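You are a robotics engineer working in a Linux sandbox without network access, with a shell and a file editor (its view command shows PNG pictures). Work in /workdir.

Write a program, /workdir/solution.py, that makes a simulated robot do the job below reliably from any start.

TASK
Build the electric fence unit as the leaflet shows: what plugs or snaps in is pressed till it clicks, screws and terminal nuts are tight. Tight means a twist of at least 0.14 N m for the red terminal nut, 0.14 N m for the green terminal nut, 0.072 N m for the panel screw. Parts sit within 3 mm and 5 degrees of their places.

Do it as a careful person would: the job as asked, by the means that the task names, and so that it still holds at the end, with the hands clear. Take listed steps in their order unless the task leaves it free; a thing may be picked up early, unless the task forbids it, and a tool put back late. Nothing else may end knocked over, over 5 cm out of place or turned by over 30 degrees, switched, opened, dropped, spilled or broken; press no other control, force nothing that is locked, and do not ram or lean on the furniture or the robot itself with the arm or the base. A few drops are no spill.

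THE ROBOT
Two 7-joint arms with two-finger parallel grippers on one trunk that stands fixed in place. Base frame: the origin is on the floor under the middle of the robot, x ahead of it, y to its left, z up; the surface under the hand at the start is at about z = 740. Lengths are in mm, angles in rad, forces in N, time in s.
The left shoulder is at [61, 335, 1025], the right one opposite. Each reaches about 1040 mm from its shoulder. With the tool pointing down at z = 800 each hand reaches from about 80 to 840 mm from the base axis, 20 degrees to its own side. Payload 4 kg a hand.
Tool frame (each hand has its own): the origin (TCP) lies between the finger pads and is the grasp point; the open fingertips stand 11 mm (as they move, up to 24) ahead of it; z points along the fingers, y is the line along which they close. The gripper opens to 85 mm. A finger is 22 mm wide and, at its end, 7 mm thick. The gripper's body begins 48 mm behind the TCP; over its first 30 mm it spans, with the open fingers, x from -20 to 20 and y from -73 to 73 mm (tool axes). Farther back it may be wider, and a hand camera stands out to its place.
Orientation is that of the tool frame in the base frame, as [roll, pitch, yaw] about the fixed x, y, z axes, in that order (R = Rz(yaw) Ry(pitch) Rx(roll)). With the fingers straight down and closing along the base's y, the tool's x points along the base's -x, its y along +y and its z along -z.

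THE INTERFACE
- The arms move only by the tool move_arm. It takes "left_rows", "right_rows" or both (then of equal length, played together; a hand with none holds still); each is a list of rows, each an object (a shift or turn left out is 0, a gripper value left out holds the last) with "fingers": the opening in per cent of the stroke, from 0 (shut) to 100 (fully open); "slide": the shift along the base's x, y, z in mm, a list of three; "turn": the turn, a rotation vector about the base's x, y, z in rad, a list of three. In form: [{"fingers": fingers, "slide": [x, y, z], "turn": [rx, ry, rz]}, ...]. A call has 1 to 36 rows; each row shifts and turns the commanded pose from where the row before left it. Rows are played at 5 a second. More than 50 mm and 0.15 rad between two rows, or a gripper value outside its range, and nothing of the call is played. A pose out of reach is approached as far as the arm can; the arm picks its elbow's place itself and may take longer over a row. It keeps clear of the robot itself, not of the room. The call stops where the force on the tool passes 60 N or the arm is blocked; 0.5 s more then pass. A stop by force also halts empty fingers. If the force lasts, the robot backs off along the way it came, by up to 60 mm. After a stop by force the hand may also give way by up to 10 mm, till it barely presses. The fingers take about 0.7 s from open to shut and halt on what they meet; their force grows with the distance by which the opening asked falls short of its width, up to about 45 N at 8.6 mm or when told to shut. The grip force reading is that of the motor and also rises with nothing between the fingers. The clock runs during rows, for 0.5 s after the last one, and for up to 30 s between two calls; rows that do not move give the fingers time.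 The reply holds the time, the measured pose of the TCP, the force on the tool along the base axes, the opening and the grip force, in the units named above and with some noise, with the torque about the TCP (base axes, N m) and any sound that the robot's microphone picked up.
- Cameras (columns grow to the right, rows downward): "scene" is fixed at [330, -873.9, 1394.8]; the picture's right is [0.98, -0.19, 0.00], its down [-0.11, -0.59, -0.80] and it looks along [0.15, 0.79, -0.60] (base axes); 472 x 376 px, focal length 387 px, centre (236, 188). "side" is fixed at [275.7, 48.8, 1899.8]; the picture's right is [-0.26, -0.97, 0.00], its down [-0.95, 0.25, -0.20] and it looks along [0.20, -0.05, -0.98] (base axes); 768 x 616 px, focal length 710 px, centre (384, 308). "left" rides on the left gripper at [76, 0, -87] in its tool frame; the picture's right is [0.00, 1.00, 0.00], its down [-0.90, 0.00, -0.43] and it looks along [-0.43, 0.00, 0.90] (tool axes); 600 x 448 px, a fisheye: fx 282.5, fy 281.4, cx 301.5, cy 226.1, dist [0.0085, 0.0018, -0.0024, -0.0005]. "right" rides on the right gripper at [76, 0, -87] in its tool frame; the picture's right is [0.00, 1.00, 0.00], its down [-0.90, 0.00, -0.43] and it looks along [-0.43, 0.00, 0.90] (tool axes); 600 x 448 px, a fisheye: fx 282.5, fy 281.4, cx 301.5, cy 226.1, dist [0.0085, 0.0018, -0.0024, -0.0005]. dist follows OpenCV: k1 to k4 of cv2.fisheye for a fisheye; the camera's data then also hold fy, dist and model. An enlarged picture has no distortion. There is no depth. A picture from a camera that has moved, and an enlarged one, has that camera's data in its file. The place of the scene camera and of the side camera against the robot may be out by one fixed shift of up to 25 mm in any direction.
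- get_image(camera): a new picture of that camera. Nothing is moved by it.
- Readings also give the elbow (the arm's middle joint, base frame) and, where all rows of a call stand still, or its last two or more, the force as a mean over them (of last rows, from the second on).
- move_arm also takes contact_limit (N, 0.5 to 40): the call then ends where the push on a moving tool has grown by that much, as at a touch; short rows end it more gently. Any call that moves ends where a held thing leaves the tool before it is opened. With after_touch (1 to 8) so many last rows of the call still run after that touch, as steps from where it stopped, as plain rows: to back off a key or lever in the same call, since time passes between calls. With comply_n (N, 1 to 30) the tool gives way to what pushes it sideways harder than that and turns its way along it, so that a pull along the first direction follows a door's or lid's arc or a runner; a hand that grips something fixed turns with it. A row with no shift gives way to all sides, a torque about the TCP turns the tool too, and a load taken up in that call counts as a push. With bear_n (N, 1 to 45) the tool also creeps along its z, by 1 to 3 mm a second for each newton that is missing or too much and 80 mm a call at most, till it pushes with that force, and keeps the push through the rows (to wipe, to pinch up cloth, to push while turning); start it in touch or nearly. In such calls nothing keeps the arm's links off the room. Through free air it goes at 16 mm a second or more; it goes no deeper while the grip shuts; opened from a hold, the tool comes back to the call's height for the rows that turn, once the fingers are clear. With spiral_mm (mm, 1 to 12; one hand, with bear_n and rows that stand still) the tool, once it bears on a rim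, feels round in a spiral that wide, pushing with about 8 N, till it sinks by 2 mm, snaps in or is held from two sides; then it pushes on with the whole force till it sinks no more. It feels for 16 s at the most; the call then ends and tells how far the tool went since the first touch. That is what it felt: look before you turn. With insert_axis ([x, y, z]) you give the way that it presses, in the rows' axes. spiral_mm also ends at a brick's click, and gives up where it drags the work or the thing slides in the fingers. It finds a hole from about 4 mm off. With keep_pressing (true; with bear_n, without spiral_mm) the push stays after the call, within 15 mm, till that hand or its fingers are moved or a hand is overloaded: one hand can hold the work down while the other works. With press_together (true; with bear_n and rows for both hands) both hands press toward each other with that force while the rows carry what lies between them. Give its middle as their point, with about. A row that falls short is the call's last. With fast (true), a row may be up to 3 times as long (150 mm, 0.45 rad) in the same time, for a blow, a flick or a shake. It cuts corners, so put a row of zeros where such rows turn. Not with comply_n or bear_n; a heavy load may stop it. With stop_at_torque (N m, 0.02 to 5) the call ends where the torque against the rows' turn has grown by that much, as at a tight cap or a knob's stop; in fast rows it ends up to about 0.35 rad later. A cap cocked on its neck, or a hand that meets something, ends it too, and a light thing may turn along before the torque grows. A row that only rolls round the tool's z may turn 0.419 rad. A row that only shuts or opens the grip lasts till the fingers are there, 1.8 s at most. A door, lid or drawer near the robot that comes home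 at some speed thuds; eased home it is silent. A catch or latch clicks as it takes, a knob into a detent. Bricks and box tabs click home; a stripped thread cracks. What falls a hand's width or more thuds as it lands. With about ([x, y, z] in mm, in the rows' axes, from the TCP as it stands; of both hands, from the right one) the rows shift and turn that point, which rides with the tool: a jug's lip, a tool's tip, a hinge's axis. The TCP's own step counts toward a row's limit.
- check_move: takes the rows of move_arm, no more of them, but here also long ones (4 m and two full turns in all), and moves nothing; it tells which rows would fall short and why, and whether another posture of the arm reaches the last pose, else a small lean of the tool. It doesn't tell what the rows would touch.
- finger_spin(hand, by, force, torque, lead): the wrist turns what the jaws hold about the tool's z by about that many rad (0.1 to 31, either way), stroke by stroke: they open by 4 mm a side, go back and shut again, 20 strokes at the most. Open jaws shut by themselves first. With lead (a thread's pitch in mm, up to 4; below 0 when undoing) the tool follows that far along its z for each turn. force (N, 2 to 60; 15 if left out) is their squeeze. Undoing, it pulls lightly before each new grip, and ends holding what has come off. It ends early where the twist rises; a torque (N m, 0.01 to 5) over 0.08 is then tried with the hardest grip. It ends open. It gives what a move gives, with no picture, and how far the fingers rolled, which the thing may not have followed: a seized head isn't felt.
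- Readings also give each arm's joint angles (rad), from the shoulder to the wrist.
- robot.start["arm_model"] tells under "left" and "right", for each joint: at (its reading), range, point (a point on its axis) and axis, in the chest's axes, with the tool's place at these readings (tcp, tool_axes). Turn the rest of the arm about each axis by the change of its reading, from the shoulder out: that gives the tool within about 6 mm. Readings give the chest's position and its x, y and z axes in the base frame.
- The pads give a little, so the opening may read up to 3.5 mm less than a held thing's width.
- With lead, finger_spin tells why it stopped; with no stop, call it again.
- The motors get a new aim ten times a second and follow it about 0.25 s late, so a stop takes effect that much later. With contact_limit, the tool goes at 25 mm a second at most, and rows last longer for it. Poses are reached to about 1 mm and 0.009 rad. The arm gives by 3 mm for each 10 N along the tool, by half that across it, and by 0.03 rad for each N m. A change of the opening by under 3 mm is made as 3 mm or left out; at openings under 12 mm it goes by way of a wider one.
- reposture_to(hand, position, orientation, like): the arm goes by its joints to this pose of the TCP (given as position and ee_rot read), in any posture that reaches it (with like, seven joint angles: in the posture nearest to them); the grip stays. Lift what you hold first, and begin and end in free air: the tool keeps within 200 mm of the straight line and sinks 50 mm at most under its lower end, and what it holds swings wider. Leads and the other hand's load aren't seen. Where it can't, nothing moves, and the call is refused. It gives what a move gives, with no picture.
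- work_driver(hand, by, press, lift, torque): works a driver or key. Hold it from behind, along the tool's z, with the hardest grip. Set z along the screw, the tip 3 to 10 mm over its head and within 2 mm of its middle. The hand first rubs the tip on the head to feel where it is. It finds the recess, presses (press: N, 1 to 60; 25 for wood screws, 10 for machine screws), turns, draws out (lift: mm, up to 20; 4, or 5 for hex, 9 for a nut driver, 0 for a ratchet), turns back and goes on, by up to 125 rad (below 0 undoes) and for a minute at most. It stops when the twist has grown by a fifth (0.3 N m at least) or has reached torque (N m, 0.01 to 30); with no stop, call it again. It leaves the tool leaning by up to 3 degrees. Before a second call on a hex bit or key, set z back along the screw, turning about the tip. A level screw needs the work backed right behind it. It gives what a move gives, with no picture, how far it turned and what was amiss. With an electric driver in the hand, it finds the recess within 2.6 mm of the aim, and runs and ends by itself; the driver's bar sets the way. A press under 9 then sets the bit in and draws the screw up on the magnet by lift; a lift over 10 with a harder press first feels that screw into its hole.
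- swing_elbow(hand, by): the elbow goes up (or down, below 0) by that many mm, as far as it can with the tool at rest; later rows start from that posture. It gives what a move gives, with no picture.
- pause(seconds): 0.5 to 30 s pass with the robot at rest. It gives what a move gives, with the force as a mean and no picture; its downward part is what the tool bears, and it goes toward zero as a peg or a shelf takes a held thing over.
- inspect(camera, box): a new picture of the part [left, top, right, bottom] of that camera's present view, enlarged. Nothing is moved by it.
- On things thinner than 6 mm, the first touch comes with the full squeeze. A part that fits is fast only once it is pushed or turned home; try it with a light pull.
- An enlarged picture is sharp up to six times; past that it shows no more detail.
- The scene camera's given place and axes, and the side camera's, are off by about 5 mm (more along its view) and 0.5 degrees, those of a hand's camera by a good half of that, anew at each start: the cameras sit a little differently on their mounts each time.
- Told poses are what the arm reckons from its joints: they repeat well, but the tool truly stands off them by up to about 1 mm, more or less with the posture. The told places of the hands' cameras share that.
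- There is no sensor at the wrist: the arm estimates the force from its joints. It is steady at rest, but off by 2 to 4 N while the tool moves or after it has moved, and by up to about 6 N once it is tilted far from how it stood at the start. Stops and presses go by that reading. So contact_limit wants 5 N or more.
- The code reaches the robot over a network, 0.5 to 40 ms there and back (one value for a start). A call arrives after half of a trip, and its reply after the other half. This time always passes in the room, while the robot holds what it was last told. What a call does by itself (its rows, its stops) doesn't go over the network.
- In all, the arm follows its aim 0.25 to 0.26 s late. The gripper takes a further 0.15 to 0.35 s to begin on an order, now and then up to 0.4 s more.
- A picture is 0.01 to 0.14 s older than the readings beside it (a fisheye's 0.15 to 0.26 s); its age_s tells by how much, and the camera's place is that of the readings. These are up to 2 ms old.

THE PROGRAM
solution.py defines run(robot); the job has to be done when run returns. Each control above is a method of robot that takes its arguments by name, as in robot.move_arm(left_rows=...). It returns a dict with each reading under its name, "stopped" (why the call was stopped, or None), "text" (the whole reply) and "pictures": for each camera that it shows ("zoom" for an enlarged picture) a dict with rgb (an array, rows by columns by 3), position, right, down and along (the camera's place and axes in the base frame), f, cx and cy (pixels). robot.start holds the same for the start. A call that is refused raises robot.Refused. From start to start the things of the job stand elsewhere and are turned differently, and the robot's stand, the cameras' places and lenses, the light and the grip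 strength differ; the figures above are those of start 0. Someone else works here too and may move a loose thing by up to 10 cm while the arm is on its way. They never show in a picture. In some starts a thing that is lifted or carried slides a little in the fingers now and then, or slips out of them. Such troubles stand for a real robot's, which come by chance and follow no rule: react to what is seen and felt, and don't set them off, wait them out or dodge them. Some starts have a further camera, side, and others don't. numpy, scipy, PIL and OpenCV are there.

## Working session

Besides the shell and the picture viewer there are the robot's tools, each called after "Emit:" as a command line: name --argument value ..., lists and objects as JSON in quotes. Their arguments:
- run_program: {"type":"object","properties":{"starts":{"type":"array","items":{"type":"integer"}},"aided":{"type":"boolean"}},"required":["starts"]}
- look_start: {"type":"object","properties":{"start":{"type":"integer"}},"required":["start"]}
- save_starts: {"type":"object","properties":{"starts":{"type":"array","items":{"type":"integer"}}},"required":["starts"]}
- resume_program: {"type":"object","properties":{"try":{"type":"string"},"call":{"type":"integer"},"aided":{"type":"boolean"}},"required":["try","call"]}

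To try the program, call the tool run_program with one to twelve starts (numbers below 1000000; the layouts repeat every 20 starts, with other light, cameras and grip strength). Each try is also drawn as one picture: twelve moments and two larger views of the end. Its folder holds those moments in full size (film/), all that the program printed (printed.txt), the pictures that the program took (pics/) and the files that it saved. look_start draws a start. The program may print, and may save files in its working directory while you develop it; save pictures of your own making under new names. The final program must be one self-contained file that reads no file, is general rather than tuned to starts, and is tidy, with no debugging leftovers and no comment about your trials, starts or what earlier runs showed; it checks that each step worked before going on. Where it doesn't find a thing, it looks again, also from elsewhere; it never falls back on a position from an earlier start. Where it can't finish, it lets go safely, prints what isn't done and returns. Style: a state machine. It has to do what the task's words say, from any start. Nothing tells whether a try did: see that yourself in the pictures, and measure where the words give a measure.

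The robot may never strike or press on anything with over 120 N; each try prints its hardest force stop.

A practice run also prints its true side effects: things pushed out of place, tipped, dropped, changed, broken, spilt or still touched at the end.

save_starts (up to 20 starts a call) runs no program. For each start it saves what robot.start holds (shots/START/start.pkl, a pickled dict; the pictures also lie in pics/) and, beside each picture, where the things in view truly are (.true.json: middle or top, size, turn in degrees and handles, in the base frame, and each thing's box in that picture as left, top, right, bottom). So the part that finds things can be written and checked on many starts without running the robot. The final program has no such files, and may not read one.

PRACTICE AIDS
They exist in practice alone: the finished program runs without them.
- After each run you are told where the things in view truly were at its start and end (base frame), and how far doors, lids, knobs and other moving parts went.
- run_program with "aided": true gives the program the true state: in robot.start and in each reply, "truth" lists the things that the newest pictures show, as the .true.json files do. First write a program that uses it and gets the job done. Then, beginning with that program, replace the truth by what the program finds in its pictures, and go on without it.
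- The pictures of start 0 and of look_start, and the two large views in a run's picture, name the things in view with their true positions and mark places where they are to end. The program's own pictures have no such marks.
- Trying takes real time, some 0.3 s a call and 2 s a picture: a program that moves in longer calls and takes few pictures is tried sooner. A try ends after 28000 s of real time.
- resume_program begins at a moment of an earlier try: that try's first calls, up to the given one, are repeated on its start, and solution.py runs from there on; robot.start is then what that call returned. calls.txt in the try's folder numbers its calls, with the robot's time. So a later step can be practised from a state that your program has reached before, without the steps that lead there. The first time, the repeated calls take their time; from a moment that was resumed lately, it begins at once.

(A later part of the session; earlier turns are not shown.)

```bash
cd /workdir && cat src/s80_job.py
```

```text
# ----------------------------------------------------------------------------
# The job: a state machine. Each state is a method that returns the next one.
# ----------------------------------------------------------------------------

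LOOKOUTS = ((600, 0), (600, 170), (600, -170), (480, 80), (720, 80))
CALIBRATION_VIEWS = ((290, 0.0, 0.0), (290, 1.3, 0.0), (270, -1.3, -0.1), (250, -2.7, -0.3))
SURVEY_GRID = ((-140, 60), (30, 60), (190, 60), (190, 240), (30, 240), (-140, 240), (-140, 430), (30, 430), (190, 430))
SURVEY_SHIFTS = ((0, 0), (-50, 80), (20, -50), (-90, 20))
SEARCH_GRID = ((-55, -55), (55, -55), (55, 55), (-55, 55))
MOST_SETBACKS = 8
MOST_TAKES = 9
SNAP_FORCE = 28


class Progress:
    """How the present step has gone so far."""

    def __init__(self):
        self.setbacks = self.surveys = self.takes = self.alignments = 0
        self.failed_grasps = []
        self.in_seat = self.fast = False
        self.turned = 0.0


class Job:
    def __init__(self, robot):
        self.robot = robot
        self.right, self.left = self.hands = Hand(robot, "right"), Hand(robot, "left")
        self.hand = self.left
        self.bench = Bench()
        self.relief = self.bench.relief()
        self.todo = list(STEPS)
        self.progress = Progress()
        self.part = self.plan = None
        self.held = None        # the part's pose in the tool's frame
        self.offset = None      # the pose in which it is to be let go, in its seat's frame
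        self.home = None        # the tool's pose that brings it there
        self.state = self.locate

    def run(self):
        while self.state is not None:
            try:
                #D note('==', self.state.__name__, self.todo[0].kind.name if self.todo else '', job=self)
                self.state = self.state()
            except (Setback, self.robot.Refused) as setback:
                print(f"{self.state.__name__}: {setback}")
                #D note('SETBACK', setback)
                self.progress.setbacks += 1
                self.state = self.recover if self.progress.setbacks < MOST_SETBACKS else self.stop

    # What the states share

    def park(self):
        place = (330, 600 * self.hand.side, TABLE + 300)
        self.hand.fly(tool_pose(place, self.hand.bearing(place) + math.pi), self.relief, STROKE)

    def use(self, hand):
        """Makes this the working hand, with the other one out of its way."""
        if hand is not self.hand:
            self.park()
            self.hand = hand
        return hand

    def hands_in_turn(self):
        return sorted(self.hands, key=lambda hand: hand is not self.hand)

    def use_nearest(self, point):
        """Uses the hand that has a point better within its reach; the working one where they are about equal."""
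        return self.use(min(self.hands, key=lambda hand: np.linalg.norm(point - hand.shoulder) - 60 * (hand is self.hand)))

    def view_housing(self, distance, twist=0.0, lean=0.0):
        hand, housing = self.hand, self.bench.housing
        hand.fly(hand.viewpoint(carry(housing, RIM * UP), distance, twist, (0, lean, 0)), self.relief, STROKE)
        return hand.look(carry(housing, rectangle(200, 270, RIM)))

    def slant_views(self, slant, border):
        """Pictures of the part from one side after another."""
        part, taken = self.part, []
        target = part.middle - 0.35 * part.kind.size[2] * UP * (not part.fallen)
        for hand, T in slant_viewpoints(self.hands_in_turn(), self.bench.relief(part), target, slant):
            if all(np.linalg.norm(turn_between(T, other)) > 0.9 for other in taken):
                if self.use(hand).can_follow(hand.path(hand.pose, T, hand.yaw, hand.winding(T))):
                    hand.fly(T, self.relief, STROKE)
                    taken.append(T)
                    yield hand.look_at(part.kind.model, part.pose, border, self.bench.around(part))

    def find_parent(self, step, load=()):
        """Measures anew where a step's parent is, as the unit has some play in its fixture.
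        Gives its pose, and a close view of the seat."""
        bench, parent = self.bench, step.parent
        T = bench.pose_of(parent)
        blockers = [*load, *((model, at) for model, at in bench.unit() if model is not parent.model)]
        views = [self.hand.look(None, blockers), self.hand.look_at(step.kind.model, T @ step.seat, 25, blockers)]
        useful = views[:1] if parent is HOUSING else views
        T = search_pose(useful, parent.model, T, (5, 5, 0, 0.02))
        T, share = fit_pose(useful, parent.model, T, (2, 2, 0.5, 0.002, 0.002, 0.01))
        #D note('  parent', (T - bench.pose_of(parent))[:3, 3], round(yaw_of(T) / DEG, 2), round(share, 2)); keep(self, 'parent', views, [(parent.model, T)])
        if share < 0.25:
            raise Setback(f"the {parent.name} is not seen where it should be")
        bench.housing = flat_pose(*(T @ inverse(bench.seat_of(parent)))[:2, 3], TABLE, yaw_of(T))
        return T, views[1].behind([(parent.model, T)])

    def seat_pose(self, step, parent=None):
        if step.parent is None:
            return step.seat
        return (self.bench.pose_of(step.parent) if parent is None else parent) @ step.seat

    def load(self):
        """Points of the held part, in the tool's frame."""
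        return carry(self.held, self.part.kind.model.edge_points(6.0))

    def proud(self):
        """How far the tool still is over where it is to end."""
        return self.hand.position[2] - self.home[2, 3]

    def let_go(self, T):
        """Opens the fingers, and notes the part as lying at T."""
        self.hand.grip(max(self.hand.opening, self.plan.grasp.width) + OPEN_TO_LEAVE)
        self.held = None
        self.part.pose, self.part.sure = T, False
        self.bench.loose.append(self.part)
        self.relief = self.bench.relief()

    def touch_top(self):
        """Lowers the shut fingertips onto the part in its seat."""
        step = self.todo[0]
        top = carry(self.seat_pose(step), step.kind.model.high[2] * UP)
        options = pushing_poses(self.hands_in_turn(), self.bench.relief(self.part), top)
        if not options:
            raise Setback(f"there is no room for the fingertips on the {step.kind.name}")
        hand, self.home = options[0]
        self.use(hand).fly(shifted(self.home, 25 * UP), self.relief, 0)
        hand.trim(self.home)
        hand.descend(shifted(self.home, -3 * UP), 20, 7)
        #D note('  top felt', round(self.proud(), 1))

    # Getting to know the table

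    def locate(self):
        """Finds the housing."""
        hand, views = self.use(self.right), []
        for place in LOOKOUTS:
            hand.fly(hand.viewpoint(np.array([*place, TABLE]), 450, 0, (0, -0.2, 0)), self.relief, STROKE)
            views.append(hand.look())
            if len(views) > 1:
                T, share = find_white_box(views, EMPTY_HOUSING, (170, 240), RIM)
                #D note('housing', None if T is None else (T[:3, 3], yaw_of(T) / DEG), share); keep(self, 'locate', views, [] if T is None else [(EMPTY_HOUSING, T)])
                if share > 0.45:
                    self.bench.housing = flat_pose(*T[:2, 3], TABLE, yaw_of(T))
                    self.relief = self.bench.relief()
                    return self.calibrate
        print("The housing is not to be seen.")
        return self.stop

    def calibrate(self):
        """Measures, on the housing, how each camera sits on its hand."""
        change = self.progress.setbacks % 4
        for hand in self.hands:
            self.use(hand)
            views = [self.view_housing(distance + 8 * change, (twist + 0.2 * change) * hand.side, lean)
                     for distance, twist, lean in CALIBRATION_VIEWS]
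            housing, mount, error = calibrate(views, self.bench.housing)
            #D note('calibrated', housing[:3, 3], yaw_of(housing) / DEG, mount[:3, 3], round(error, 2)); keep(self, 'calib', views, [(HOUSING.model, housing)])
            if error > 2:
                raise Setback(f"the {hand.name} camera's views of the housing differ by {error:.1f} mm")
            self.bench.housing, hand.mount = housing, mount
        return self.survey

    def survey(self):
        """Looks over the table on both sides of the housing, and notes all that stands there."""
        shift = SURVEY_SHIFTS[self.progress.surveys % len(SURVEY_SHIFTS)]
        self.progress.surveys += 1
        views, wide_views = [], []
        for hand in self.hands_in_turn():
            self.use(hand)
            for x, y in np.add(SURVEY_GRID, shift):
                target = self.bench.housing[:3, 3] + (x, y * hand.side, 0)
                hand.fly(hand.viewpoint(target, 370), self.relief, STROKE)
                views.append(hand.look(box=CLEAR_VIEW))
                wide_views.append(hand.look())
        #D keep(self, 'survey', views + wide_views, None)
        self.bench.take_stock(views, wide_views, [step.kind for step in self.todo])
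        self.relief = self.bench.relief()
        return self.choose

    def search(self):
        """Looks for a lost part round the place where it was last seen."""
        place = np.array([*self.part.middle[:2], TABLE])
        hand, views, count = self.use_nearest(place), [], len(self.bench.loose)
        for x, y in SEARCH_GRID:
            hand.fly(hand.viewpoint(place + (x, y, 0), 320), self.relief, STROKE)
            views.append(hand.look(box=CLEAR_VIEW))
        #D keep(self, 'search', views, None)
        self.bench.find_parts(views, [step.kind for step in self.todo if step.kind is self.part.kind], True)
        self.relief = self.bench.relief()
        return self.choose if len(self.bench.loose) > count and self.progress.setbacks % 2 else self.survey

    # Taking a part

    def choose(self):
        """Picks the part for the next step."""
        if not self.todo:
            return self.stop
        step = self.todo[0]
        parts = [part for part in self.bench.loose if part.kind is step.kind]
        if parts:
            self.part = min(parts, key=lambda part: np.linalg.norm(part.middle - self.seat_pose(step)[:3, 3]))
            return self.sight
        if self.progress.surveys < len(SURVEY_SHIFTS):
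            return self.survey
        print(f"No {step.kind.name} is to be seen.")
        return self.stop

    def sight(self):
        """Looks at the part from above, to be sure of its place; and from the sides, where it may have fallen over."""
        part, kind = self.part, self.part.kind
        hand = self.use_nearest(part.middle)
        hand.fly(hand.viewpoint(part.middle, 200 + 0.7 * kind.size.max()), self.relief, STROKE)
        views = [hand.look_at(kind.model, part.pose, 20, self.bench.around(part))]
        T, score = examine(views, kind, part.pose)
        if kind.headings and score > 0.2 and (score < 0.55 or not part.sure):
            views += itertools.islice(self.slant_views(0.75, 15), 2)
            T, score = settle(views, kind, T)
        #D note('  sight', (T - part.pose)[:3, 3], round(wrap(yaw_of(T) - yaw_of(part.pose)) / DEG, 1), 'lean', round(lean_of(T) / DEG), round(score, 2)); keep(self, 'sight', views, [(kind.model, T)])
        if score < 0.3:
            raise Setback(f"the {kind.name} is no longer where it was")
        part.pose, part.sure = T, True
        self.relief = self.bench.relief()
        return self.orient if kind is RELAY and not part.fallen else self.prepare

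    def orient(self):
        """Looks under the relay from the side. From above it is the same at each quarter turn, but its blade is not."""
        part, evidence = self.part, 0.0
        for view in itertools.islice(self.slant_views(0.38, 8), 3):
            found, _ = fit_pose([view], RELAY.model, part.pose, (1, 1, 1, 0, 0, 0.02), 2.0)
            evidence += blade_evidence(view, found)
            #D note('  blade', round(evidence, 1)); keep(self, 'blade', [view], [(RELAY.model, found)])
            if abs(evidence) > 6:
                break
        if evidence < 0 or evidence == 0 and self.progress.takes % 2:
            part.pose = part.pose @ flat_pose(0, 0, 0, math.pi / 2)
        return self.prepare

    def prepare(self):
        """Chooses the hand and the grasp; in a tight place, with less caution towards things that it cannot make out."""
        part, progress = self.part, self.progress
        if progress.takes >= MOST_TAKES:
            print(f"The {part.kind.name} does not go to its seat.")
            return self.stop

        def dislike(plan):
            return 0.5 * (plan.hand is not self.hand) + 2 * progress.failed_grasps.count(plan.grasp)

        for caution, thorough in ((1, False), (0.6, False), (0.6, True), (0, True))[:3 + (progress.setbacks > 1)]:
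            for plan in Planner(self.hands, self.bench, part, caution, thorough).plans(self.todo[0], dislike):
                if self.use(plan.hand).can_follow(plan.route()):
                    self.plan, self.offset = plan, inverse(self.seat_pose(plan.step)) @ plan.goal
                    #D note('  plan', plan.hand.name, 'direct' if plan.step.parent else f'via {plan.goal[:2, 3]} tilt {lean_of(plan.goal) / DEG:.0f}', 'cost', round(plan.cost, 1), 'grasp', round(plan.grasp.cost, 1), plan.grasp.width, 'lean', yaw_and_lean(plan.start @ plan.grasp.tool)[1] / DEG, yaw_and_lean(plan.goal @ plan.grasp.tool)[1] / DEG)
                    return self.approach
                #D note('  cannot follow', plan.hand.name, round(plan.cost, 1))
        raise Setback(f"no hand can take the {part.kind.name} to its seat")

    def approach(self):
        """Brings the open fingers over the part, looks once more, and lowers them round it."""
        hand, part, plan, kind = self.hand, self.part, self.plan, self.part.kind
        if kind is PANEL:
            view = self.view_housing(290, hand.twist(plan.goal @ plan.grasp.tool))
            T, share = fit_pose([view.behind([(PANEL.model, part.pose)])], HOUSING.model, self.bench.housing, (2, 2, 0.5, 0.002, 0.002, 0.01), 2.0)
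            self.bench.housing = T if share > 0.4 else self.bench.housing
        tool = plan.start @ plan.grasp.tool
        top = carry(part.pose, kind.model.corners)[:, 2].max()
        hover = shifted(tool, (top + 30 + tip_length(plan.grasp.width) - tool[2, 3]) * UP)
        hand.fly(hover, self.relief, plan.grasp.width + OPEN_TO_TAKE)
        view = hand.look_at(kind.model, part.pose, 15, self.bench.around(part))
        shown = view.open_to(carry(part.pose, kind.model.corners)).mean()
        if shown > 0.5:
            T, score = examine([view], kind, plan.start, 3.0)
            #D note('  hover', (T - plan.start)[:3, 3], round(wrap(yaw_of(T) - yaw_of(plan.start)) / DEG, 1), round(score, 2)); keep(self, 'hover', [view], [(kind.model, T)])
            if score < 0.28:
                raise Setback(f"the {kind.name} is no longer where it was")
            plan.start = slid_to(plan.start, T, kind.model.middle)
            tool = plan.start @ plan.grasp.tool
        #D else: note('  hidden', round(shown, 2)); keep(self, 'hidden', [view], [(kind.model, plan.start)])
        hand.trim(tool)
        if not hand.descend(tool, 6):
            self.progress.failed_grasps.append(plan.grasp)
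            raise Setback(f"the fingers met something beside the {kind.name}")
        return self.take

    def take(self):
        """Shuts the fingers on the part and lifts it."""
        hand, plan, progress = self.hand, self.plan, self.progress
        if not plan.grasp.fits(hand.grip(0)):
            progress.failed_grasps.append(plan.grasp)
            raise Setback(f"the fingers shut to {hand.opening:.1f} mm on the {self.part.kind.name}")
        self.held = inverse(hand.pose) @ plan.start
        self.bench.loose.remove(self.part)
        self.relief = self.bench.relief()
        progress.takes += 1
        progress.alignments = 0
        hand.rise(20, 8)
        return self.carry

    # Fitting it

    def carry(self):
        """Brings the part over its seat."""
        hand, step = self.hand, self.plan.step
        hover = shifted(self.seat_pose(step) @ self.offset @ inverse(self.held), (step.hover - self.offset[2, 3]) * UP)
        hand.fly(hover, self.relief, load=self.load())
        if not hand.descend(hover):
            raise Setback(f"the hand was stopped over the {step.kind.name}'s seat: {hand.reply['stopped']}")
        return self.align

    def align(self):
        """Measures how the part sits in the fingers and where its seat is, and lines the two up."""
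        hand, step, kind = self.hand, self.plan.step, self.part.kind
        self.progress.alignments += 1
        hand.go([], rest=1)
        view = hand.look() if kind is PANEL else hand.look_at(kind.model, hand.pose @ self.held, 10)
        T, share = fit_in_hand(view, kind, view.tool @ self.held)
        #D keep(self, 'held', [view], [(kind.model, T)])
        if not self.plan.grasp.fits(hand.opening) or (share < 0.3 and step.parent is not None):
            raise Setback(f"the {kind.name} is not seen in the fingers")
        if share >= 0.3 and not self.plan.grasp.give:
            self.held = inverse(view.tool) @ T
        parent = None if step.parent is None or kind is PANEL else self.find_parent(step, [(kind.model, T)])[0]
        self.home = self.seat_pose(step, parent) @ self.offset @ inverse(self.held)
        hand.trim(self.home)
        return self.insert

    def insert(self):
        """Lowers the part till it touches, feels for its seat if need be, and presses it home."""
        hand, step, progress = self.hand, self.plan.step, self.progress
        early = self.offset[2, 3]
        drops_in, brink = early > step.let_go[0] + 1, step.entry - early
        hand.clicks = 0
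        untouched = hand.descend(shifted(self.home, (0 if drops_in else -3) * UP), brink + 7, 7)
        #D note('  touch', round(self.proud(), 1), untouched)
        if not self.plan.grasp.fits(hand.opening):
            raise Setback(f"the {step.kind.name} has left the fingers")
        if step.parent is None or (drops_in and untouched):
            return self.release
        force = SNAP_FORCE if step.snaps else 6 if step.thread else 10
        on_brink = self.proud() > max(brink - 3, 3)
        for spiral in (0, 2.5, 5.0)[int(on_brink):] if self.proud() < brink + 3 else ():
            if spiral:
                hand.press(max(force, 10), spiral_mm=spiral)
            hand.press(force)
            if step.snaps and not hand.clicks and self.proud() < 3.5:
                hand.press(force + 8)
            #D note('  pressed', spiral, round(self.proud(), 1), hand.clicks, hand.position - self.home[:3, 3])
            progress.fast = step.snaps and hand.clicks > 0
            if progress.fast or self.proud() < 2.5:
                if drops_in and self.proud() < -1:
                    hand.rise(-self.proud())
                return self.release
        hand.rise(max(step.hover - early - self.proud(), 5), 8)
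        if progress.alignments < 3:
            return self.align
        progress.failed_grasps.append(self.plan.grasp)
        raise Setback(f"the {step.kind.name} does not go into its seat")

    def release(self):
        """Lets go and draws the fingers straight up."""
        step = self.plan.step
        self.let_go(self.seat_pose(step))
        self.progress.in_seat = step.parent is not None
        self.hand.rise(step.hover + 5, 12)
        return self.secure if self.progress.in_seat else self.sight

    def secure(self):
        """Chooses what the part in its seat still needs."""
        step = self.todo[0]
        if self.progress.fast or not (step.snaps or step.thread):
            return self.verify
        return self.push if step.snaps else self.tighten

    def push(self):
        """Presses a part that has not clicked with the shut fingertips; takes it anew if it does not go home."""
        self.touch_top()
        hand, progress = self.hand, self.progress
        hand.clicks = 0
        if self.proud() < self.todo[0].entry + 2:
            hand.press(SNAP_FORCE + 6)
        proud = self.proud()
        #D note('  pushed', round(proud, 1), hand.clicks)
        progress.fast = progress.in_seat = hand.clicks > 0 or abs(proud) < 1.5
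        hand.rise(30, 10)
        if progress.fast:
            return self.verify
        self.part.pose = shifted(self.part.pose, proud * UP)
        return self.prepare

    def tighten(self):
        """Runs a screw or a nut down its thread with the fingers, with the hand that can stand straightest over it."""
        step, progress = self.todo[0], self.progress
        kind, grip, thread = step.kind, step.kind.grips[0], step.thread

        def tool_over(hand, parent=None):
            point = carry(self.seat_pose(step, parent), grip.point)
            T = tool_pose(point + (tip_length(grip.width) - grip.depths[0]) * UP, hand.bearing(point) + math.pi)
            return hand.within_reach(T, point, (REACH[0], REACH[1] - 3))

        hand = self.use(min(self.hands_in_turn(), key=lambda hand: round(np.linalg.norm(yaw_and_lean(tool_over(hand))[1]) / 0.02)))
        hand.fly(shifted(tool_over(hand), 45 * UP), self.relief, grip.width + OPEN_TO_TAKE)
        self.home = tool_over(hand, self.find_parent(step)[0])
        hand.trim(self.home)
        if step.seat[2, 3] + grip.point[2] - grip.depths[0] < PANEL_TOP + 3:
            if hand.descend(shifted(self.home, -3 * UP), 10, 6) or self.proud() > 4.5:
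                raise Setback(f"the fingers do not reach the panel beside the {kind.name}")
            #D note('  panel felt', round(self.proud(), 1))
            self.home = shifted(hand.pose, 0.8 * UP)
            hand.rise(1 + 3 * max(1 - progress.turned / thread.angle, 0))
        elif not hand.descend(shifted(self.home, thread.length * UP), 6):
            raise Setback(f"the fingers met something beside the {kind.name}")
        if not -3.5 < hand.grip(0) - grip.width < 2.5:
            progress.in_seat = hand.opening > 2
            raise Setback(f"the fingers shut to {hand.opening:.1f} mm on the {kind.name}")
        hand.press(6)
        tight = False
        for _ in range(9):
            torque = thread.torque * (1 if progress.turned < 1.15 * thread.angle else 0.8)
            reply = hand.spin(by=19, force=20, torque=torque, lead=float(np.clip(self.proud() / 3, 0.02, thread.pitch)))
            progress.turned += reply["fingers rolled"]
            #D note('  spin', round(torque, 3), reply['fingers rolled'], round(progress.turned, 1), 'over lowest', round(self.proud(), 1), reply['stopped'])
            tight = "twist" in str(reply["stopped"]) and reply["fingers rolled"] < 0.15
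            if tight:
                break
        hand.grip(grip.width + OPEN_TO_TAKE)
        hand.rise(45)
        hand.raise_elbow()
        if tight and progress.turned < 0.7 * thread.angle:
            self.touch_top()
            tight = self.proud() < 2
            self.hand.rise(25)
        if not tight:
            raise Setback(f"the {kind.name} is not yet tight")
        progress.fast = True
        return self.verify

    def verify(self):
        """Looks whether the part sits in its seat; from other sides too, where that is not plain."""
        hand, step, part, progress = self.hand, self.todo[0], self.part, self.progress
        model, spin = part.kind.model, 0.05 if part.kind.symmetry else 0
        for twist in (np.clip(hand.twist(hand.pose), -2.6, 2.6), 0.7, -0.7):
            if part.kind is PANEL:
                parent, view = None, self.view_housing(300, twist)
            else:
                hand.fly(hand.viewpoint(part.middle, 170 + part.kind.size.max(), twist, aside=0.42), self.relief, STROKE)
                parent, view = self.find_parent(step)
            seat = self.seat_pose(step, parent)
            T = search_pose([view], model, seat, (5, 5, 0, spin))
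            T, share = fit_pose([view], model, T, (2, 2, 3 if part.kind.size.max() > 40 else 0.01, 0.01, 0.01, spin))
            #D note('  verify', part.kind.name, (T - seat)[:3, 3], turn_between(seat, T) / DEG, round(share, 2)); keep(self, 'verify', [view], [(model, T)])
            if share > 0.35 and (progress.fast or np.linalg.norm((T - seat)[:3, 3]) < 4):
                self.bench.loose.remove(part)
                self.bench.fitted.append((part.kind, self.bench.seat_of(step.parent) @ step.seat))
                self.todo.pop(0)
                self.progress = Progress()
                return self.choose
        progress.in_seat = progress.fast = False
        if share < 0.45:
            raise Setback(f"the {part.kind.name} is not seen in its seat")
        part.pose = T
        return self.prepare

    # When things go wrong

    def recover(self):
        """Gets the hand free and clear, and goes back to what is known."""
        hand, part = self.hand, self.part
        if any(hand.mount is NOMINAL_MOUNT for hand in self.hands):
            return self.locate
        hand.play([], rest=4)
        if self.held is not None and hand.opening > 2:
            return self.put_back
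        if self.held is not None:
            self.let_go(hand.pose @ self.held)
        elif self.plan is not None and hand.opening < self.plan.grasp.width + 3:
            hand.grip(self.plan.grasp.width + OPEN_TO_LEAVE)
        if hand.position[2] < TABLE + 200:
            hand.rise(50, 12)
        if self.progress.in_seat:
            return self.secure
        if part not in self.bench.loose:
            return self.survey
        self.bench.lose(part)
        return self.search

    def put_back(self):
        """Sets the held part down where it came from."""
        hand, plan = self.hand, self.plan
        goal = plan.start @ plan.grasp.tool
        hand.fly(shifted(goal, 25 * UP), self.relief, load=self.load())
        hand.trim(goal)
        hand.descend(shifted(goal, -2 * UP), 15, 7)
        self.let_go(plan.start)
        hand.rise(30, 12)
        return self.sight

    def stop(self):
        """Sets down what is still held, takes the hands clear, and says what is not done."""
        hand = self.hand
        try:
            if self.held is not None:
                hand.descend(shifted(hand.pose, (TABLE + 15 - hand.position[2]) * UP))
                self.let_go(hand.pose @ self.held)
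            self.park()
        except (Setback, self.robot.Refused) as setback:
            print(f"stop: {setback}")
        if self.todo:
            print("Not fitted: " + ", ".join(step.kind.name for step in self.todo) + ".")
        else:
            print("The fence unit is built.")


def run(robot):
    Job(robot).run()
```

```bash
cd /workdir && cat src/s00_head.py src/s10_geometry.py src/s20_models.py src/s25_kit.py
```

```text
import copy
import functools
import itertools
import math

import cv2
import numpy as np
from scipy import ndimage
from scipy.optimize import least_squares
from scipy.spatial import ConvexHull
from scipy.spatial.transform import Rotation
# ----------------------------------------------------------------------------
# Geometry
# ----------------------------------------------------------------------------

UP = np.array([0.0, 0.0, 1.0])
DEG = math.pi / 180
LEVEL = np.eye(3)


def pose(position=(0, 0, 0), turn=(0, 0, 0)):
    """4x4 pose from a position and a rotation vector."""
    T = np.eye(4)
    T[:3, :3] = cv2.Rodrigues(np.array(turn, float))[0]
    T[:3, 3] = position
    return T


def flat_pose(x, y, z, yaw=0.0):
    return pose((x, y, z), (0, 0, yaw))


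def inverse(T):
    out = np.eye(4)
    out[:3, :3] = T[:3, :3].T
    out[:3, 3] = -T[:3, :3].T @ T[:3, 3]
    return out


def carry(T, points):
    return np.asarray(points, float) @ T[:3, :3].T + T[:3, 3]


def shifted(T, by):
    out = T.copy()
    out[:3, 3] += by
    return out


def turned_about(T, point, turn):
    return pose(point, turn) @ shifted(T, -np.asarray(point, float))


def turn_between(A, B):
    """Rotation vector, in the outer frame, that takes pose A's axes to pose B's."""
    return Rotation.from_matrix(B[:3, :3] @ A[:3, :3].T).as_rotvec()


def slid_to(T, other, point):
    """T, slid over the level and turned about the upright till a point of its frame lies under that of another pose."""
    here, there = carry(T, point), carry(other, point)
    return shifted(turned_about(T, here, turn_between(T, other) * UP), (there - here) * (1, 1, 0))


def yaw_of(T):
    return math.atan2(T[1, 0] - T[0, 1], T[0, 0] + T[1, 1])


def lean_of(T):
    return math.acos(np.clip(T[2, 2], -1, 1))


def wrap(angle):
    return (angle + math.pi) % (2 * math.pi) - math.pi


def unit(v):
    v = np.asarray(v, float)
    return v / (np.linalg.norm(v, axis=-1, keepdims=True) + 1e-12)


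def rectangle(sx, sy, z, at=(0, 0)):
    return np.array([(at[0] + a * sx / 2, at[1] + b * sy / 2, z)
                     for a, b in ((1, 1), (-1, 1), (-1, -1), (1, -1))], float)


def circle(diameter, z, at=(0, 0), sides=20):
    a = np.arange(sides) * 2 * math.pi / sides
    r = diameter / 2 / (1 - (math.pi / sides) ** 2 / 3)
    return np.stack([at[0] + r * np.cos(a), at[1] + r * np.sin(a), np.full(sides, float(z))], 1)


class Solid:
    """A convex piece. `edges` is "all", "outline" (a smooth body) or "none" (it only hides)."""

    def __init__(self, points, colour, edges="all"):
        hull = ConvexHull(np.asarray(points, float))
        self.colour, self.volume = colour, hull.volume
        self.corners = hull.points[hull.vertices]
        _, first, face = np.unique(np.round(hull.equations, 4) + 0.0, axis=0,
                                   return_index=True, return_inverse=True)
        face = face.ravel()
        self.planes = hull.equations[first]
        self.edges = []
        for i, simplex in enumerate(hull.simplices if edges != "none" else []):
            for k, j in enumerate(hull.neighbors[i]):
                if j > i and face[i] != face[j]:
                    a, b = hull.points[np.delete(simplex, k)]
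                    na, nb = self.planes[face[i], :3], self.planes[face[j], :3]
                    sharp = edges == "all" and na @ nb < math.cos(35 * DEG)
                    self.edges.append(np.concatenate([a, b, na, nb, [sharp]]))


def box(sx, sy, z0, z1, colour, at=(0, 0), edges="all"):
    return Solid(np.vstack([rectangle(sx, sy, z0, at), rectangle(sx, sy, z1, at)]), colour, edges)


def rounded_box(sx, sy, z0, z1, radius, colour, at=(0, 0), edges="all"):
    core = np.vstack([rectangle(sx - 2 * radius, sy - 2 * radius, z, at) for z in (z0 + radius, z1 - radius)])
    ball = unit([v for v in itertools.product((-1, 0, 1), repeat=3) if any(v)]) * radius
    return Solid((core[:, None] + ball).reshape(-1, 3), colour, edges)


def turned(profile, colour, at=(0, 0), edges="all", sides=20):
    """A solid of revolution from (diameter, z) pairs."""
    return Solid(np.vstack([circle(d, z, at, sides) for d, z in profile]), colour, edges)


class Model:
    """Convex solids, and closed level lines on them: marks, and the brinks where a top drops off to their right."""

    def __init__(self, solids, marks=(), brinks=()):
        self.solids = list(solids)
        self.planes = np.vstack([s.planes for s in self.solids])
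        self.first_plane = np.cumsum([0] + [len(s.planes) for s in self.solids[:-1]])
        self.corners = np.vstack([s.corners for s in self.solids])
        self.low, self.high = self.corners.min(0), self.corners.max(0)
        self.middle = (self.low + self.high) / 2
        edges = [e for s in self.solids for e in s.edges]
        for line, drops in [(line, False) for line in marks] + [(line, True) for line in brinks]:
            edges += [np.concatenate([a, b, UP, unit(np.cross(b - a, UP)) if drops else UP, [1]])
                      for a, b in zip(line, np.roll(line, -1, 0))]
        self.edges = np.array(edges).reshape(-1, 13)

    def cast(self, eye, ways, margin=0.0):
        """Rays eye + t * way: t of the first hit (inf for none) and the solid that is hit."""
        if len(ways) > 4000:
            return [np.concatenate(part) for part in zip(*(self.cast(eye, half, margin) for half in np.array_split(ways, 2)))]
        slope = ways @ self.planes[:, :3].T
        slope[np.abs(slope) < 1e-9] = 1e-9
        t = -(self.planes[:, :3] @ eye + self.planes[:, 3] - margin) / slope
        enter = np.maximum.reduceat(np.where(slope < 0, t, -np.inf), self.first_plane, 1)
        leave = np.minimum.reduceat(np.where(slope > 0, t, np.inf), self.first_plane, 1)
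        enter[(enter > leave) | (leave < 0)] = np.inf
        return enter.min(1), enter.argmin(1)

    def hides(self, eye, points, margin=-0.05):
        return self.cast(eye, points - eye, margin)[0] < 1

    def gap(self, points):
        """A lower bound of each point's distance from the model; below 0 inside."""
        height = points @ self.planes[:, :3].T + self.planes[:, 3]
        return np.maximum.reduceat(height, self.first_plane, 1).min(1)

    def edge_points(self, spacing):
        """The corners, and points along all the edges."""
        lines = [np.linspace(a, b, math.ceil(np.linalg.norm(b - a) / spacing) + 1)
                 for a, b in zip(self.edges[:, :3], self.edges[:, 3:6])]
        return np.unique(np.round(np.vstack([self.corners, *lines]), 1), axis=0)

    def seen_edges(self, eye, spacing):
        """Points on the edges that show from `eye`, the edges' directions, and how sure each is to show:
        less so a crease between two faces in view, which may be lit alike."""
        a, b = self.edges[:, :3], self.edges[:, 3:6]
        to_eye = unit(eye - (a + b) / 2)
        fa, fb = (self.edges[:, 6:9] * to_eye).sum(1), (self.edges[:, 9:12] * to_eye).sum(1)
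        shown = np.where(self.edges[:, 12] > 0, np.maximum(fa, fb) > 0.02, (fa > 0) != (fb > 0))
        crease = (np.minimum(fa, fb) > 0) & (fa != fb)
        a, b, trust = a[shown], b[shown], np.where(crease[shown], 0.45, 1)
        length = np.linalg.norm(b - a, axis=1)
        count = np.diff(np.floor(np.concatenate([[0], np.cumsum(length)]) / spacing + 0.5)).astype(int)
        which = np.repeat(np.arange(len(a)), count)
        part = (np.arange(len(which)) - np.repeat(np.cumsum(count) - count, count) + 0.5) / count[which]
        points = a[which] + part[:, None] * (b - a)[which]
        free = ~self.hides(eye, points)
        return points[free], unit((b - a)[which])[free], trust[which][free]
# ----------------------------------------------------------------------------
# The kit. A part's frame has its origin in the middle of its foot and the axes
# that it has when fitted: x to the back of the unit, y to its left, z up.
# ----------------------------------------------------------------------------

TABLE = 740.0
RIM = 83.0
FLOOR = 10.0
BOARD_SEAT = 28.0
SOCKET_TOP = 10.6
PANEL_TOP = 18.0
RACK_SLOT = 9.0
POSTS = ((0, 108), (0, -108))
ROCKER_HOLES = tuple((-52, y) for y in (92, 62, 32, 2))
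STUDS = {"red": (50, -30), "green": (50, -85)}


def housing_model(with_inside=False):
    solids = [box(3, 240, 0, RIM, "white", (x, 0), "none") for x in (83.5, -83.5)]
    solids += [box(170, 3, 0, RIM, "white", (0, y), "none") for y in (118.5, -118.5)]
    solids += [turned([(14, 0), (14, RIM)], "white", at, "none", 12) for at in POSTS]
    solids += [box(170, 240, 0, FLOOR, "white", edges="none"), box(198, 268, 0, 8, "wood", edges="none")]
    for a, b in itertools.product((1, -1), repeat=2):
        solids += [box(13, 46, 8, 22, "wood", (a * 92, b * 111), "none"), box(46, 13, 8, 22, "wood", (a * 76, b * 127), "none")]
    marks = [circle(d, RIM, at) for at in POSTS for d in (5, 14)]
    if with_inside:
        marks += [rectangle(sx, sy, 22, (40, y)) for sx, sy, y in ((52, 58, -72), (38, 62, -5), (46, 78, 68))]
        marks += [circle(d, 22.6, (-40, -68)) for d in (43.3, 49.5)]
    return Model(solids, marks, [rectangle(170, 240, RIM), rectangle(164, 234, RIM)[::-1]])


def block_model(sx, sy, height, radius, colour, terminal, label, extra=()):
    terminals = [box(8, 6, height - 1, height + 1.6, "gold", (0, y)) for y in (terminal, -terminal)]
    labels = [box(0.2, 0.8 * sy, label, label + 11, "any", (x, 0)) for x in (sx / 2, -sx / 2)]
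    return Model([rounded_box(sx, sy, 0, height, radius, colour, edges="outline"), *terminals, *labels, *extra])


def siren_model():
    return Model([turned([(39.6, 0), (41.8, 1.2), (41.8, 32.9), (35.6, 36)], "black"),
                  turned([(27.7, 35), (27.7, 36.3)], "yellow"), turned([(8, 35), (8, 36.4)], "black")])


def board_model():
    solids = [box(56, 110, 0, 2, "green"), box(28, 16, 2, 31.5, "metal", (0, 2.9)),
              box(12, 22, 2, SOCKET_TOP, "orange", (0, 33.9)), box(22, 11, 2, SOCKET_TOP, "red", (0, -22)),
              box(22, 11, 2, SOCKET_TOP, "yellow", (0, -43))]
    solids += [turned([(7.5, 2), (7.5, 13)], "any", at, "none", 8) for at in ((21, 33), (-22, 42), (-17, 17), (19, -31))]
    return Model(solids, [circle(2.8, 2, (x, y), 10) for x in (24, -24) for y in (51, -51)])


def plug(sx, sy, height, colour):
    """A plug's foot, with its chamfer."""
    return Solid(np.vstack([rectangle(sx - 2.4, sy - 2.4, 0), rectangle(sx, sy, 1.2), rectangle(sx, sy, height)]), colour)


def fuse_model(colour):
    return Model([rounded_box(19, 5, 7, 21, 0.8, colour), plug(14.2, 3.4, 7, "any")])


def relay_model():
    return Model([rounded_box(22, 22, 7, 29, 0.9, "orange"), plug(4.2, 14.2, 7, "any")])


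def panel_model():
    z = PANEL_TOP
    solids = [box(178, 248, 0, z, "white"), rounded_box(16, 102, 42, 52, 1.5, "black", edges="outline")]
    solids += [box(15, 10, z, 43, "black", (0, y), "none") for y in (46, -46)]
    solids += [box(5, 236, z - 1, z + 0.1, "red", (-83, 0), "none")]
    solids += [turned([(29.7, z), (29.7, z + 2)], colour, at) for colour, at in STUDS.items()]
    solids += [turned([(6, z), (6, 38)], "any", at, "none", 8) for at in (*STUDS.values(), (-52, -46))]
    marks = [rectangle(19.8, 13.8, z, at) for at in ROCKER_HOLES] + [circle(5.6, z, at, 12) for at in POSTS]
    return Model(solids, marks + [rectangle(22.4, 44.4, z, (52, 62)), circle(12.4, z, (-52, -94))])


def screw_model():
    return Model([turned([(3.6, 0), (4.8, 0.7), (4.8, 12)], "metal", sides=12),
                  turned([(9, 12), (9, 14.4), (7.2, 16)], "metal", sides=12)])


def rocker_model(colour):
    halves = [Solid([(x, y, z) for y in (7.2, -7.2) for x, z in ((0, 17), (0, 21.2), (end, 17), (end, 23.7))], colour)
              for end in (10.5, -10.5)]
    return Model([plug(19.2, 13.2, 13, "black"), rounded_box(24, 18, 13, 17.7, 0.7, "black"), *halves])


def knob_model():
    return Model([turned([(22.5, 0), (21.8, 16.2)], "grey"), turned([(13.8, 16), (13.8, 16.8)], "grey")])


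def lamp_model():
    return Model([turned([(9.6, 0), (12, 1.2), (12, 11)], "black"),
                  turned([(15, 11), (18, 12.2), (18, 13.8), (15, 15)], "any"),
                  turned([(11, 15), (15, 17.5), (15, 22), (9, 25)], "amber")])


def display_model():
    return Model([plug(22, 44, 12, "black"), rounded_box(28, 50, 12, 20.3, 0.8, "black"), box(19.2, 42, 19, 20.8, "red")])


def nut_model(colour):
    return Model([turned([(19.8, 0), (19.8, 4.5)], colour),
                  turned([(19.8, 4.5), (25.8, 7), (25.8, 19), (21.8, 21)], colour)])


def tip_length(opening):
    """How far the fingertips stand ahead of the TCP."""
    return math.sqrt(57.15 ** 2 - (opening / 2 - 5.1) ** 2) - 32.2


@functools.lru_cache(None)
def gripper_model(opening, with_body=True):
    """The hand in its tool frame."""
    tip, inner = tip_length(opening), opening / 2
    solids = []
    for side in (1, -1):
        def piece(half_width, outline):
            return Solid([(x, side * y, z) for x in (half_width, -half_width) for y, z in outline], "black")
        solids += [piece(11, [(inner, tip), (inner + 7.5, tip), (inner + 12.7, tip - 5), (inner + 13.3, tip - 41), (inner, tip - 41)]),
                   piece(13.5, [(inner + 3, tip - 38), (inner + 14, tip - 38.5), (inner + 29, tip - 46), (inner + 33.5, tip - 53), (inner + 3, tip - 56)]),
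                   piece(19.5, [(inner + 2, tip - 48), (inner + 14, tip - 48), (20, -90), (6, -80)]),
                   piece(13.5, [(inner + 33.5, tip - 53), (inner + 18, tip - 48), (30, -95), (63 + 0.12 * opening, -64 - 0.28 * opening), (66, -100)])]
    if with_body:
        solids += [box(40, 76, -92, -48, "black"), turned([(80, -150), (80, -92)], "black", sides=8), box(19, 32, -118, -80.5, "black", (-45, 0)),
                   box(66, 50, -120, -80, "black", (68, 0)), box(130, 110, -330, -130, "white", (17, 0))]
    return Model(solids)


@functools.lru_cache(None)
def gripper_points(opening):
    """Points on the hand's edges, and which of them lie behind the fingers' ends."""
    points = gripper_model(opening).edge_points(4.0)
    return points, points[:, 2] < tip_length(opening) - 25


EMPTY_HOUSING = housing_model(with_inside=True)
RELAY_BODY, RELAY_BLADE = (Model([solid]) for solid in relay_model().solids)
RACK = Model([box(42, 216, 0, 16, "wood")])
class Grip:
    """A way to hold a part: the heading of the closing line, the width between the pads, the point
    that they must cover, and how far past that point the fingertips may reach, the best first."""

    def __init__(self, heading, width, height, depths, y=0.0):
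        self.heading, self.width, self.depths = heading, width, depths
        self.point = (0.0, y, height)


def tipped(model, heading, tilt):
    """The pose of a model that touches the table, tipped towards a heading."""
    T = pose(turn=tilt * np.array([-math.sin(heading), math.cos(heading), 0]))
    return shifted(T, (TABLE - carry(T, model.corners)[:, 2].min()) * UP)


def fallen_poses(model, headings):
    """The poses in which a model may lie on the table, tipped over towards these headings; the most upright first."""
    centre = np.average([solid.corners.mean(0) for solid in model.solids], 0, [solid.volume for solid in model.solids])
    poses = {}
    for heading in headings:
        plane = np.array([(math.cos(heading), math.sin(heading), 0), UP])
        hull = ConvexHull(model.corners @ plane.T)
        for (a, b), (outward, upward, _) in zip(hull.points[hull.simplices], hull.equations):
            tilt, length = abs(math.atan2(outward, -upward)), np.linalg.norm(b - a)
            if tilt > 0.9 and length > 3.5 and -1.5 < (plane @ centre - a) @ (b - a) / length < length + 1.5:
                poses[round(tilt / 0.26), heading * (tilt < 3)] = tipped(model, heading, tilt)
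    return sorted(poses.values(), key=lean_of)


class Kind:
    """A kind of part. `symmetry` is how often it is the same in a full turn; 0 for a round one. `waist` is the
    height at which to hold it once it has fallen over, and `stand` how high over the table it stands before that."""

    def __init__(self, name, model, symmetry, grips=(), waist=None, stand=0.0):
        self.name, self.model, self.symmetry, self.grips, self.waist = name, model, symmetry, grips, waist
        self.colours = sorted({solid.colour for solid in model.solids} - {"any"})
        self.size = model.high - model.low
        self.turns = [flat_pose(0, 0, 0, yaw) for yaw in np.linspace(0, 2 * math.pi, symmetry or 24, endpoint=False)]
        self.headings = () if waist is None else (X, Y) if symmetry else (X,)
        self.rests = [flat_pose(0, 0, TABLE + stand), *fallen_poses(model, self.headings)]

    def yaws(self, T, step):
        """The turns about the upright, `step` apart, that make a difference to a part that rests like T."""
        symmetry = self.symmetry if abs(T[2, 2]) > 0.99 else 1
        return np.arange(0, 2 * math.pi / symmetry - 0.01, step) if symmetry else (0.0,)


X, Y = 0.0, math.pi / 2
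HOUSING = Kind("housing", housing_model(), 1)
TRANSFORMER = Kind("transformer", block_model(44, 50, 52.7, 3, "red", 16.5, 29.8, [box(44.1, 17.6, 0, 53.9, "black")]), 2,
                   [Grip(X, 44, 45, (8, 5, 2)), Grip(Y, 50, 45, (8, 5, 2))], 27)
CAPACITOR = Kind("capacitor", block_model(30, 54, 48, 3.6, "blue", 17.8, 27), 2,
                 [Grip(X, 30, 41, (7, 4, 1.5)), Grip(Y, 54, 41, (7, 4, 1.5))], 24)
BATTERY = Kind("battery", block_model(38, 70, 54, 6, "green", 23, 31.2), 2,
               [Grip(X, 38, 44, (7, 4, 1.5)), Grip(Y, 70, 44, (7, 4, 1.5))], 27)
BOARD = Kind("board", board_model(), 1, [Grip(X, 28, 24, (7, 4), 2.9)])
SIREN = Kind("siren", siren_model(), 0, [Grip(X, 41.8, 30, (5, 3, 1.5))], 18)
RELAY = Kind("relay", relay_model(), 2, [Grip(X, 22, 22, (7, 3)), Grip(Y, 22, 22, (7, 3))], 18)
RED_FUSE = Kind("red fuse", fuse_model("red"), 2, [Grip(X, 19, 16, (5, 2.5))], 16, RACK_SLOT)
YELLOW_FUSE = Kind("yellow fuse", fuse_model("yellow"), 2, [Grip(X, 19, 16, (5, 2.5))], 16, RACK_SLOT)
PANEL = Kind("panel", panel_model(), 1, [Grip(X, 16, 47, (12,))])
SCREW = Kind("screw", screw_model(), 0, [Grip(X, 9, 13.2, (2.7,))], 13.2)
ROCKER_GRIPS = [Grip(X, 24, 16.5, (2.5, 1.5, 0.5)), Grip(Y, 18, 16.5, (2.5, 1.5, 0.5))]
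RED_ROCKER = Kind("red rocker", rocker_model("red"), 2, ROCKER_GRIPS, 15.4)
BLACK_ROCKER = Kind("black rocker", rocker_model("black"), 2, ROCKER_GRIPS, 15.4)
KNOB = Kind("knob", knob_model(), 0, [Grip(X, 22.2, 11, (6, 3))], 9)
LAMP = Kind("lamp", lamp_model(), 0, [Grip(X, 15, 20, (4, 2))], 13)
DISPLAY = Kind("display", display_model(), 2, [Grip(X, 28, 17, (4, 2.5, 1)), Grip(Y, 50, 17, (4, 2.5, 1))], 15)
RED_NUT = Kind("red nut", nut_model("red"), 0, [Grip(X, 25.8, 14, (6, 3))], 12)
GREEN_NUT = Kind("green nut", nut_model("green"), 0, [Grip(X, 25.8, 14, (6, 3))], 12)


class Thread:
    """A thread's pitch, its length from the first touch to tight, and the twist to tighten it to."""

    def __init__(self, pitch, length, torque):
        self.pitch, self.length, self.torque = pitch, length, torque
        self.angle = 2 * math.pi * length / pitch


class Step:
    """A part and its seat on its parent, where it rests, snaps in or is screwed on. The heights count from the seat:
    where it may first touch (`entry`), where it is lined up (`hover`), where it may be let go. `steepest` is how
    many degrees the tool may lean there."""

    def __init__(self, kind, parent, seat, entry, hover, let_go=(0,), steepest=32, snaps=False, thread=None):
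        self.kind, self.parent, self.seat = kind, parent, seat
        self.entry, self.hover, self.steepest, self.snaps, self.thread = entry, hover, steepest, snaps, thread
        self.let_go = (thread.length, thread.length + 3) if thread else let_go


SOCKET = SOCKET_TOP - 7
STEPS = (
    Step(TRANSFORMER, HOUSING, flat_pose(40, -72, FLOOR), 13, 85, (0, 5)),
    Step(CAPACITOR, HOUSING, flat_pose(40, -5, FLOOR), 13, 85, (0, 5)),
    Step(BATTERY, HOUSING, flat_pose(40, 68, FLOOR), 13, 85, (0, 5)),
    Step(BOARD, HOUSING, flat_pose(-40, 35, BOARD_SEAT), 6, 67),
    Step(SIREN, HOUSING, flat_pose(-40, -68, FLOOR), 13, 85, (0, 6)),
    Step(RELAY, BOARD, flat_pose(0, 33.9, SOCKET), 7, 35, steepest=15, snaps=True),
    Step(RED_FUSE, BOARD, flat_pose(0, -22, SOCKET), 7, 35, steepest=48, snaps=True),
    Step(YELLOW_FUSE, BOARD, flat_pose(0, -43, SOCKET), 7, 35, steepest=48, snaps=True),
    Step(PANEL, HOUSING, flat_pose(0, 0, RIM + 3 - PANEL_TOP), 15, 33),
    *(Step(SCREW, PANEL, flat_pose(*at, PANEL_TOP - 12), 12, 30, steepest=48, thread=Thread(0.8, 5.2, 0.105)) for at in POSTS),
    *(Step(BLACK_ROCKER if k else RED_ROCKER, PANEL, flat_pose(*at, PANEL_TOP - 13), 13, 30, steepest=15, snaps=True)
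      for k, at in enumerate(ROCKER_HOLES)),
    Step(KNOB, PANEL, flat_pose(-52, -46, PANEL_TOP + 2.5), 18, 33, steepest=15, snaps=True),
    Step(LAMP, PANEL, flat_pose(-52, -94, PANEL_TOP - 11), 11, 28, steepest=15, snaps=True),
    Step(DISPLAY, PANEL, flat_pose(52, 62, PANEL_TOP - 12), 12, 30, steepest=15, snaps=True),
    *(Step(kind, PANEL, flat_pose(*STUDS[colour], PANEL_TOP + 5.3), 15, 31, thread=Thread(1.0, 5.7, 0.3))
      for kind, colour in ((RED_NUT, "red"), (GREEN_NUT, "green"))),
)
```

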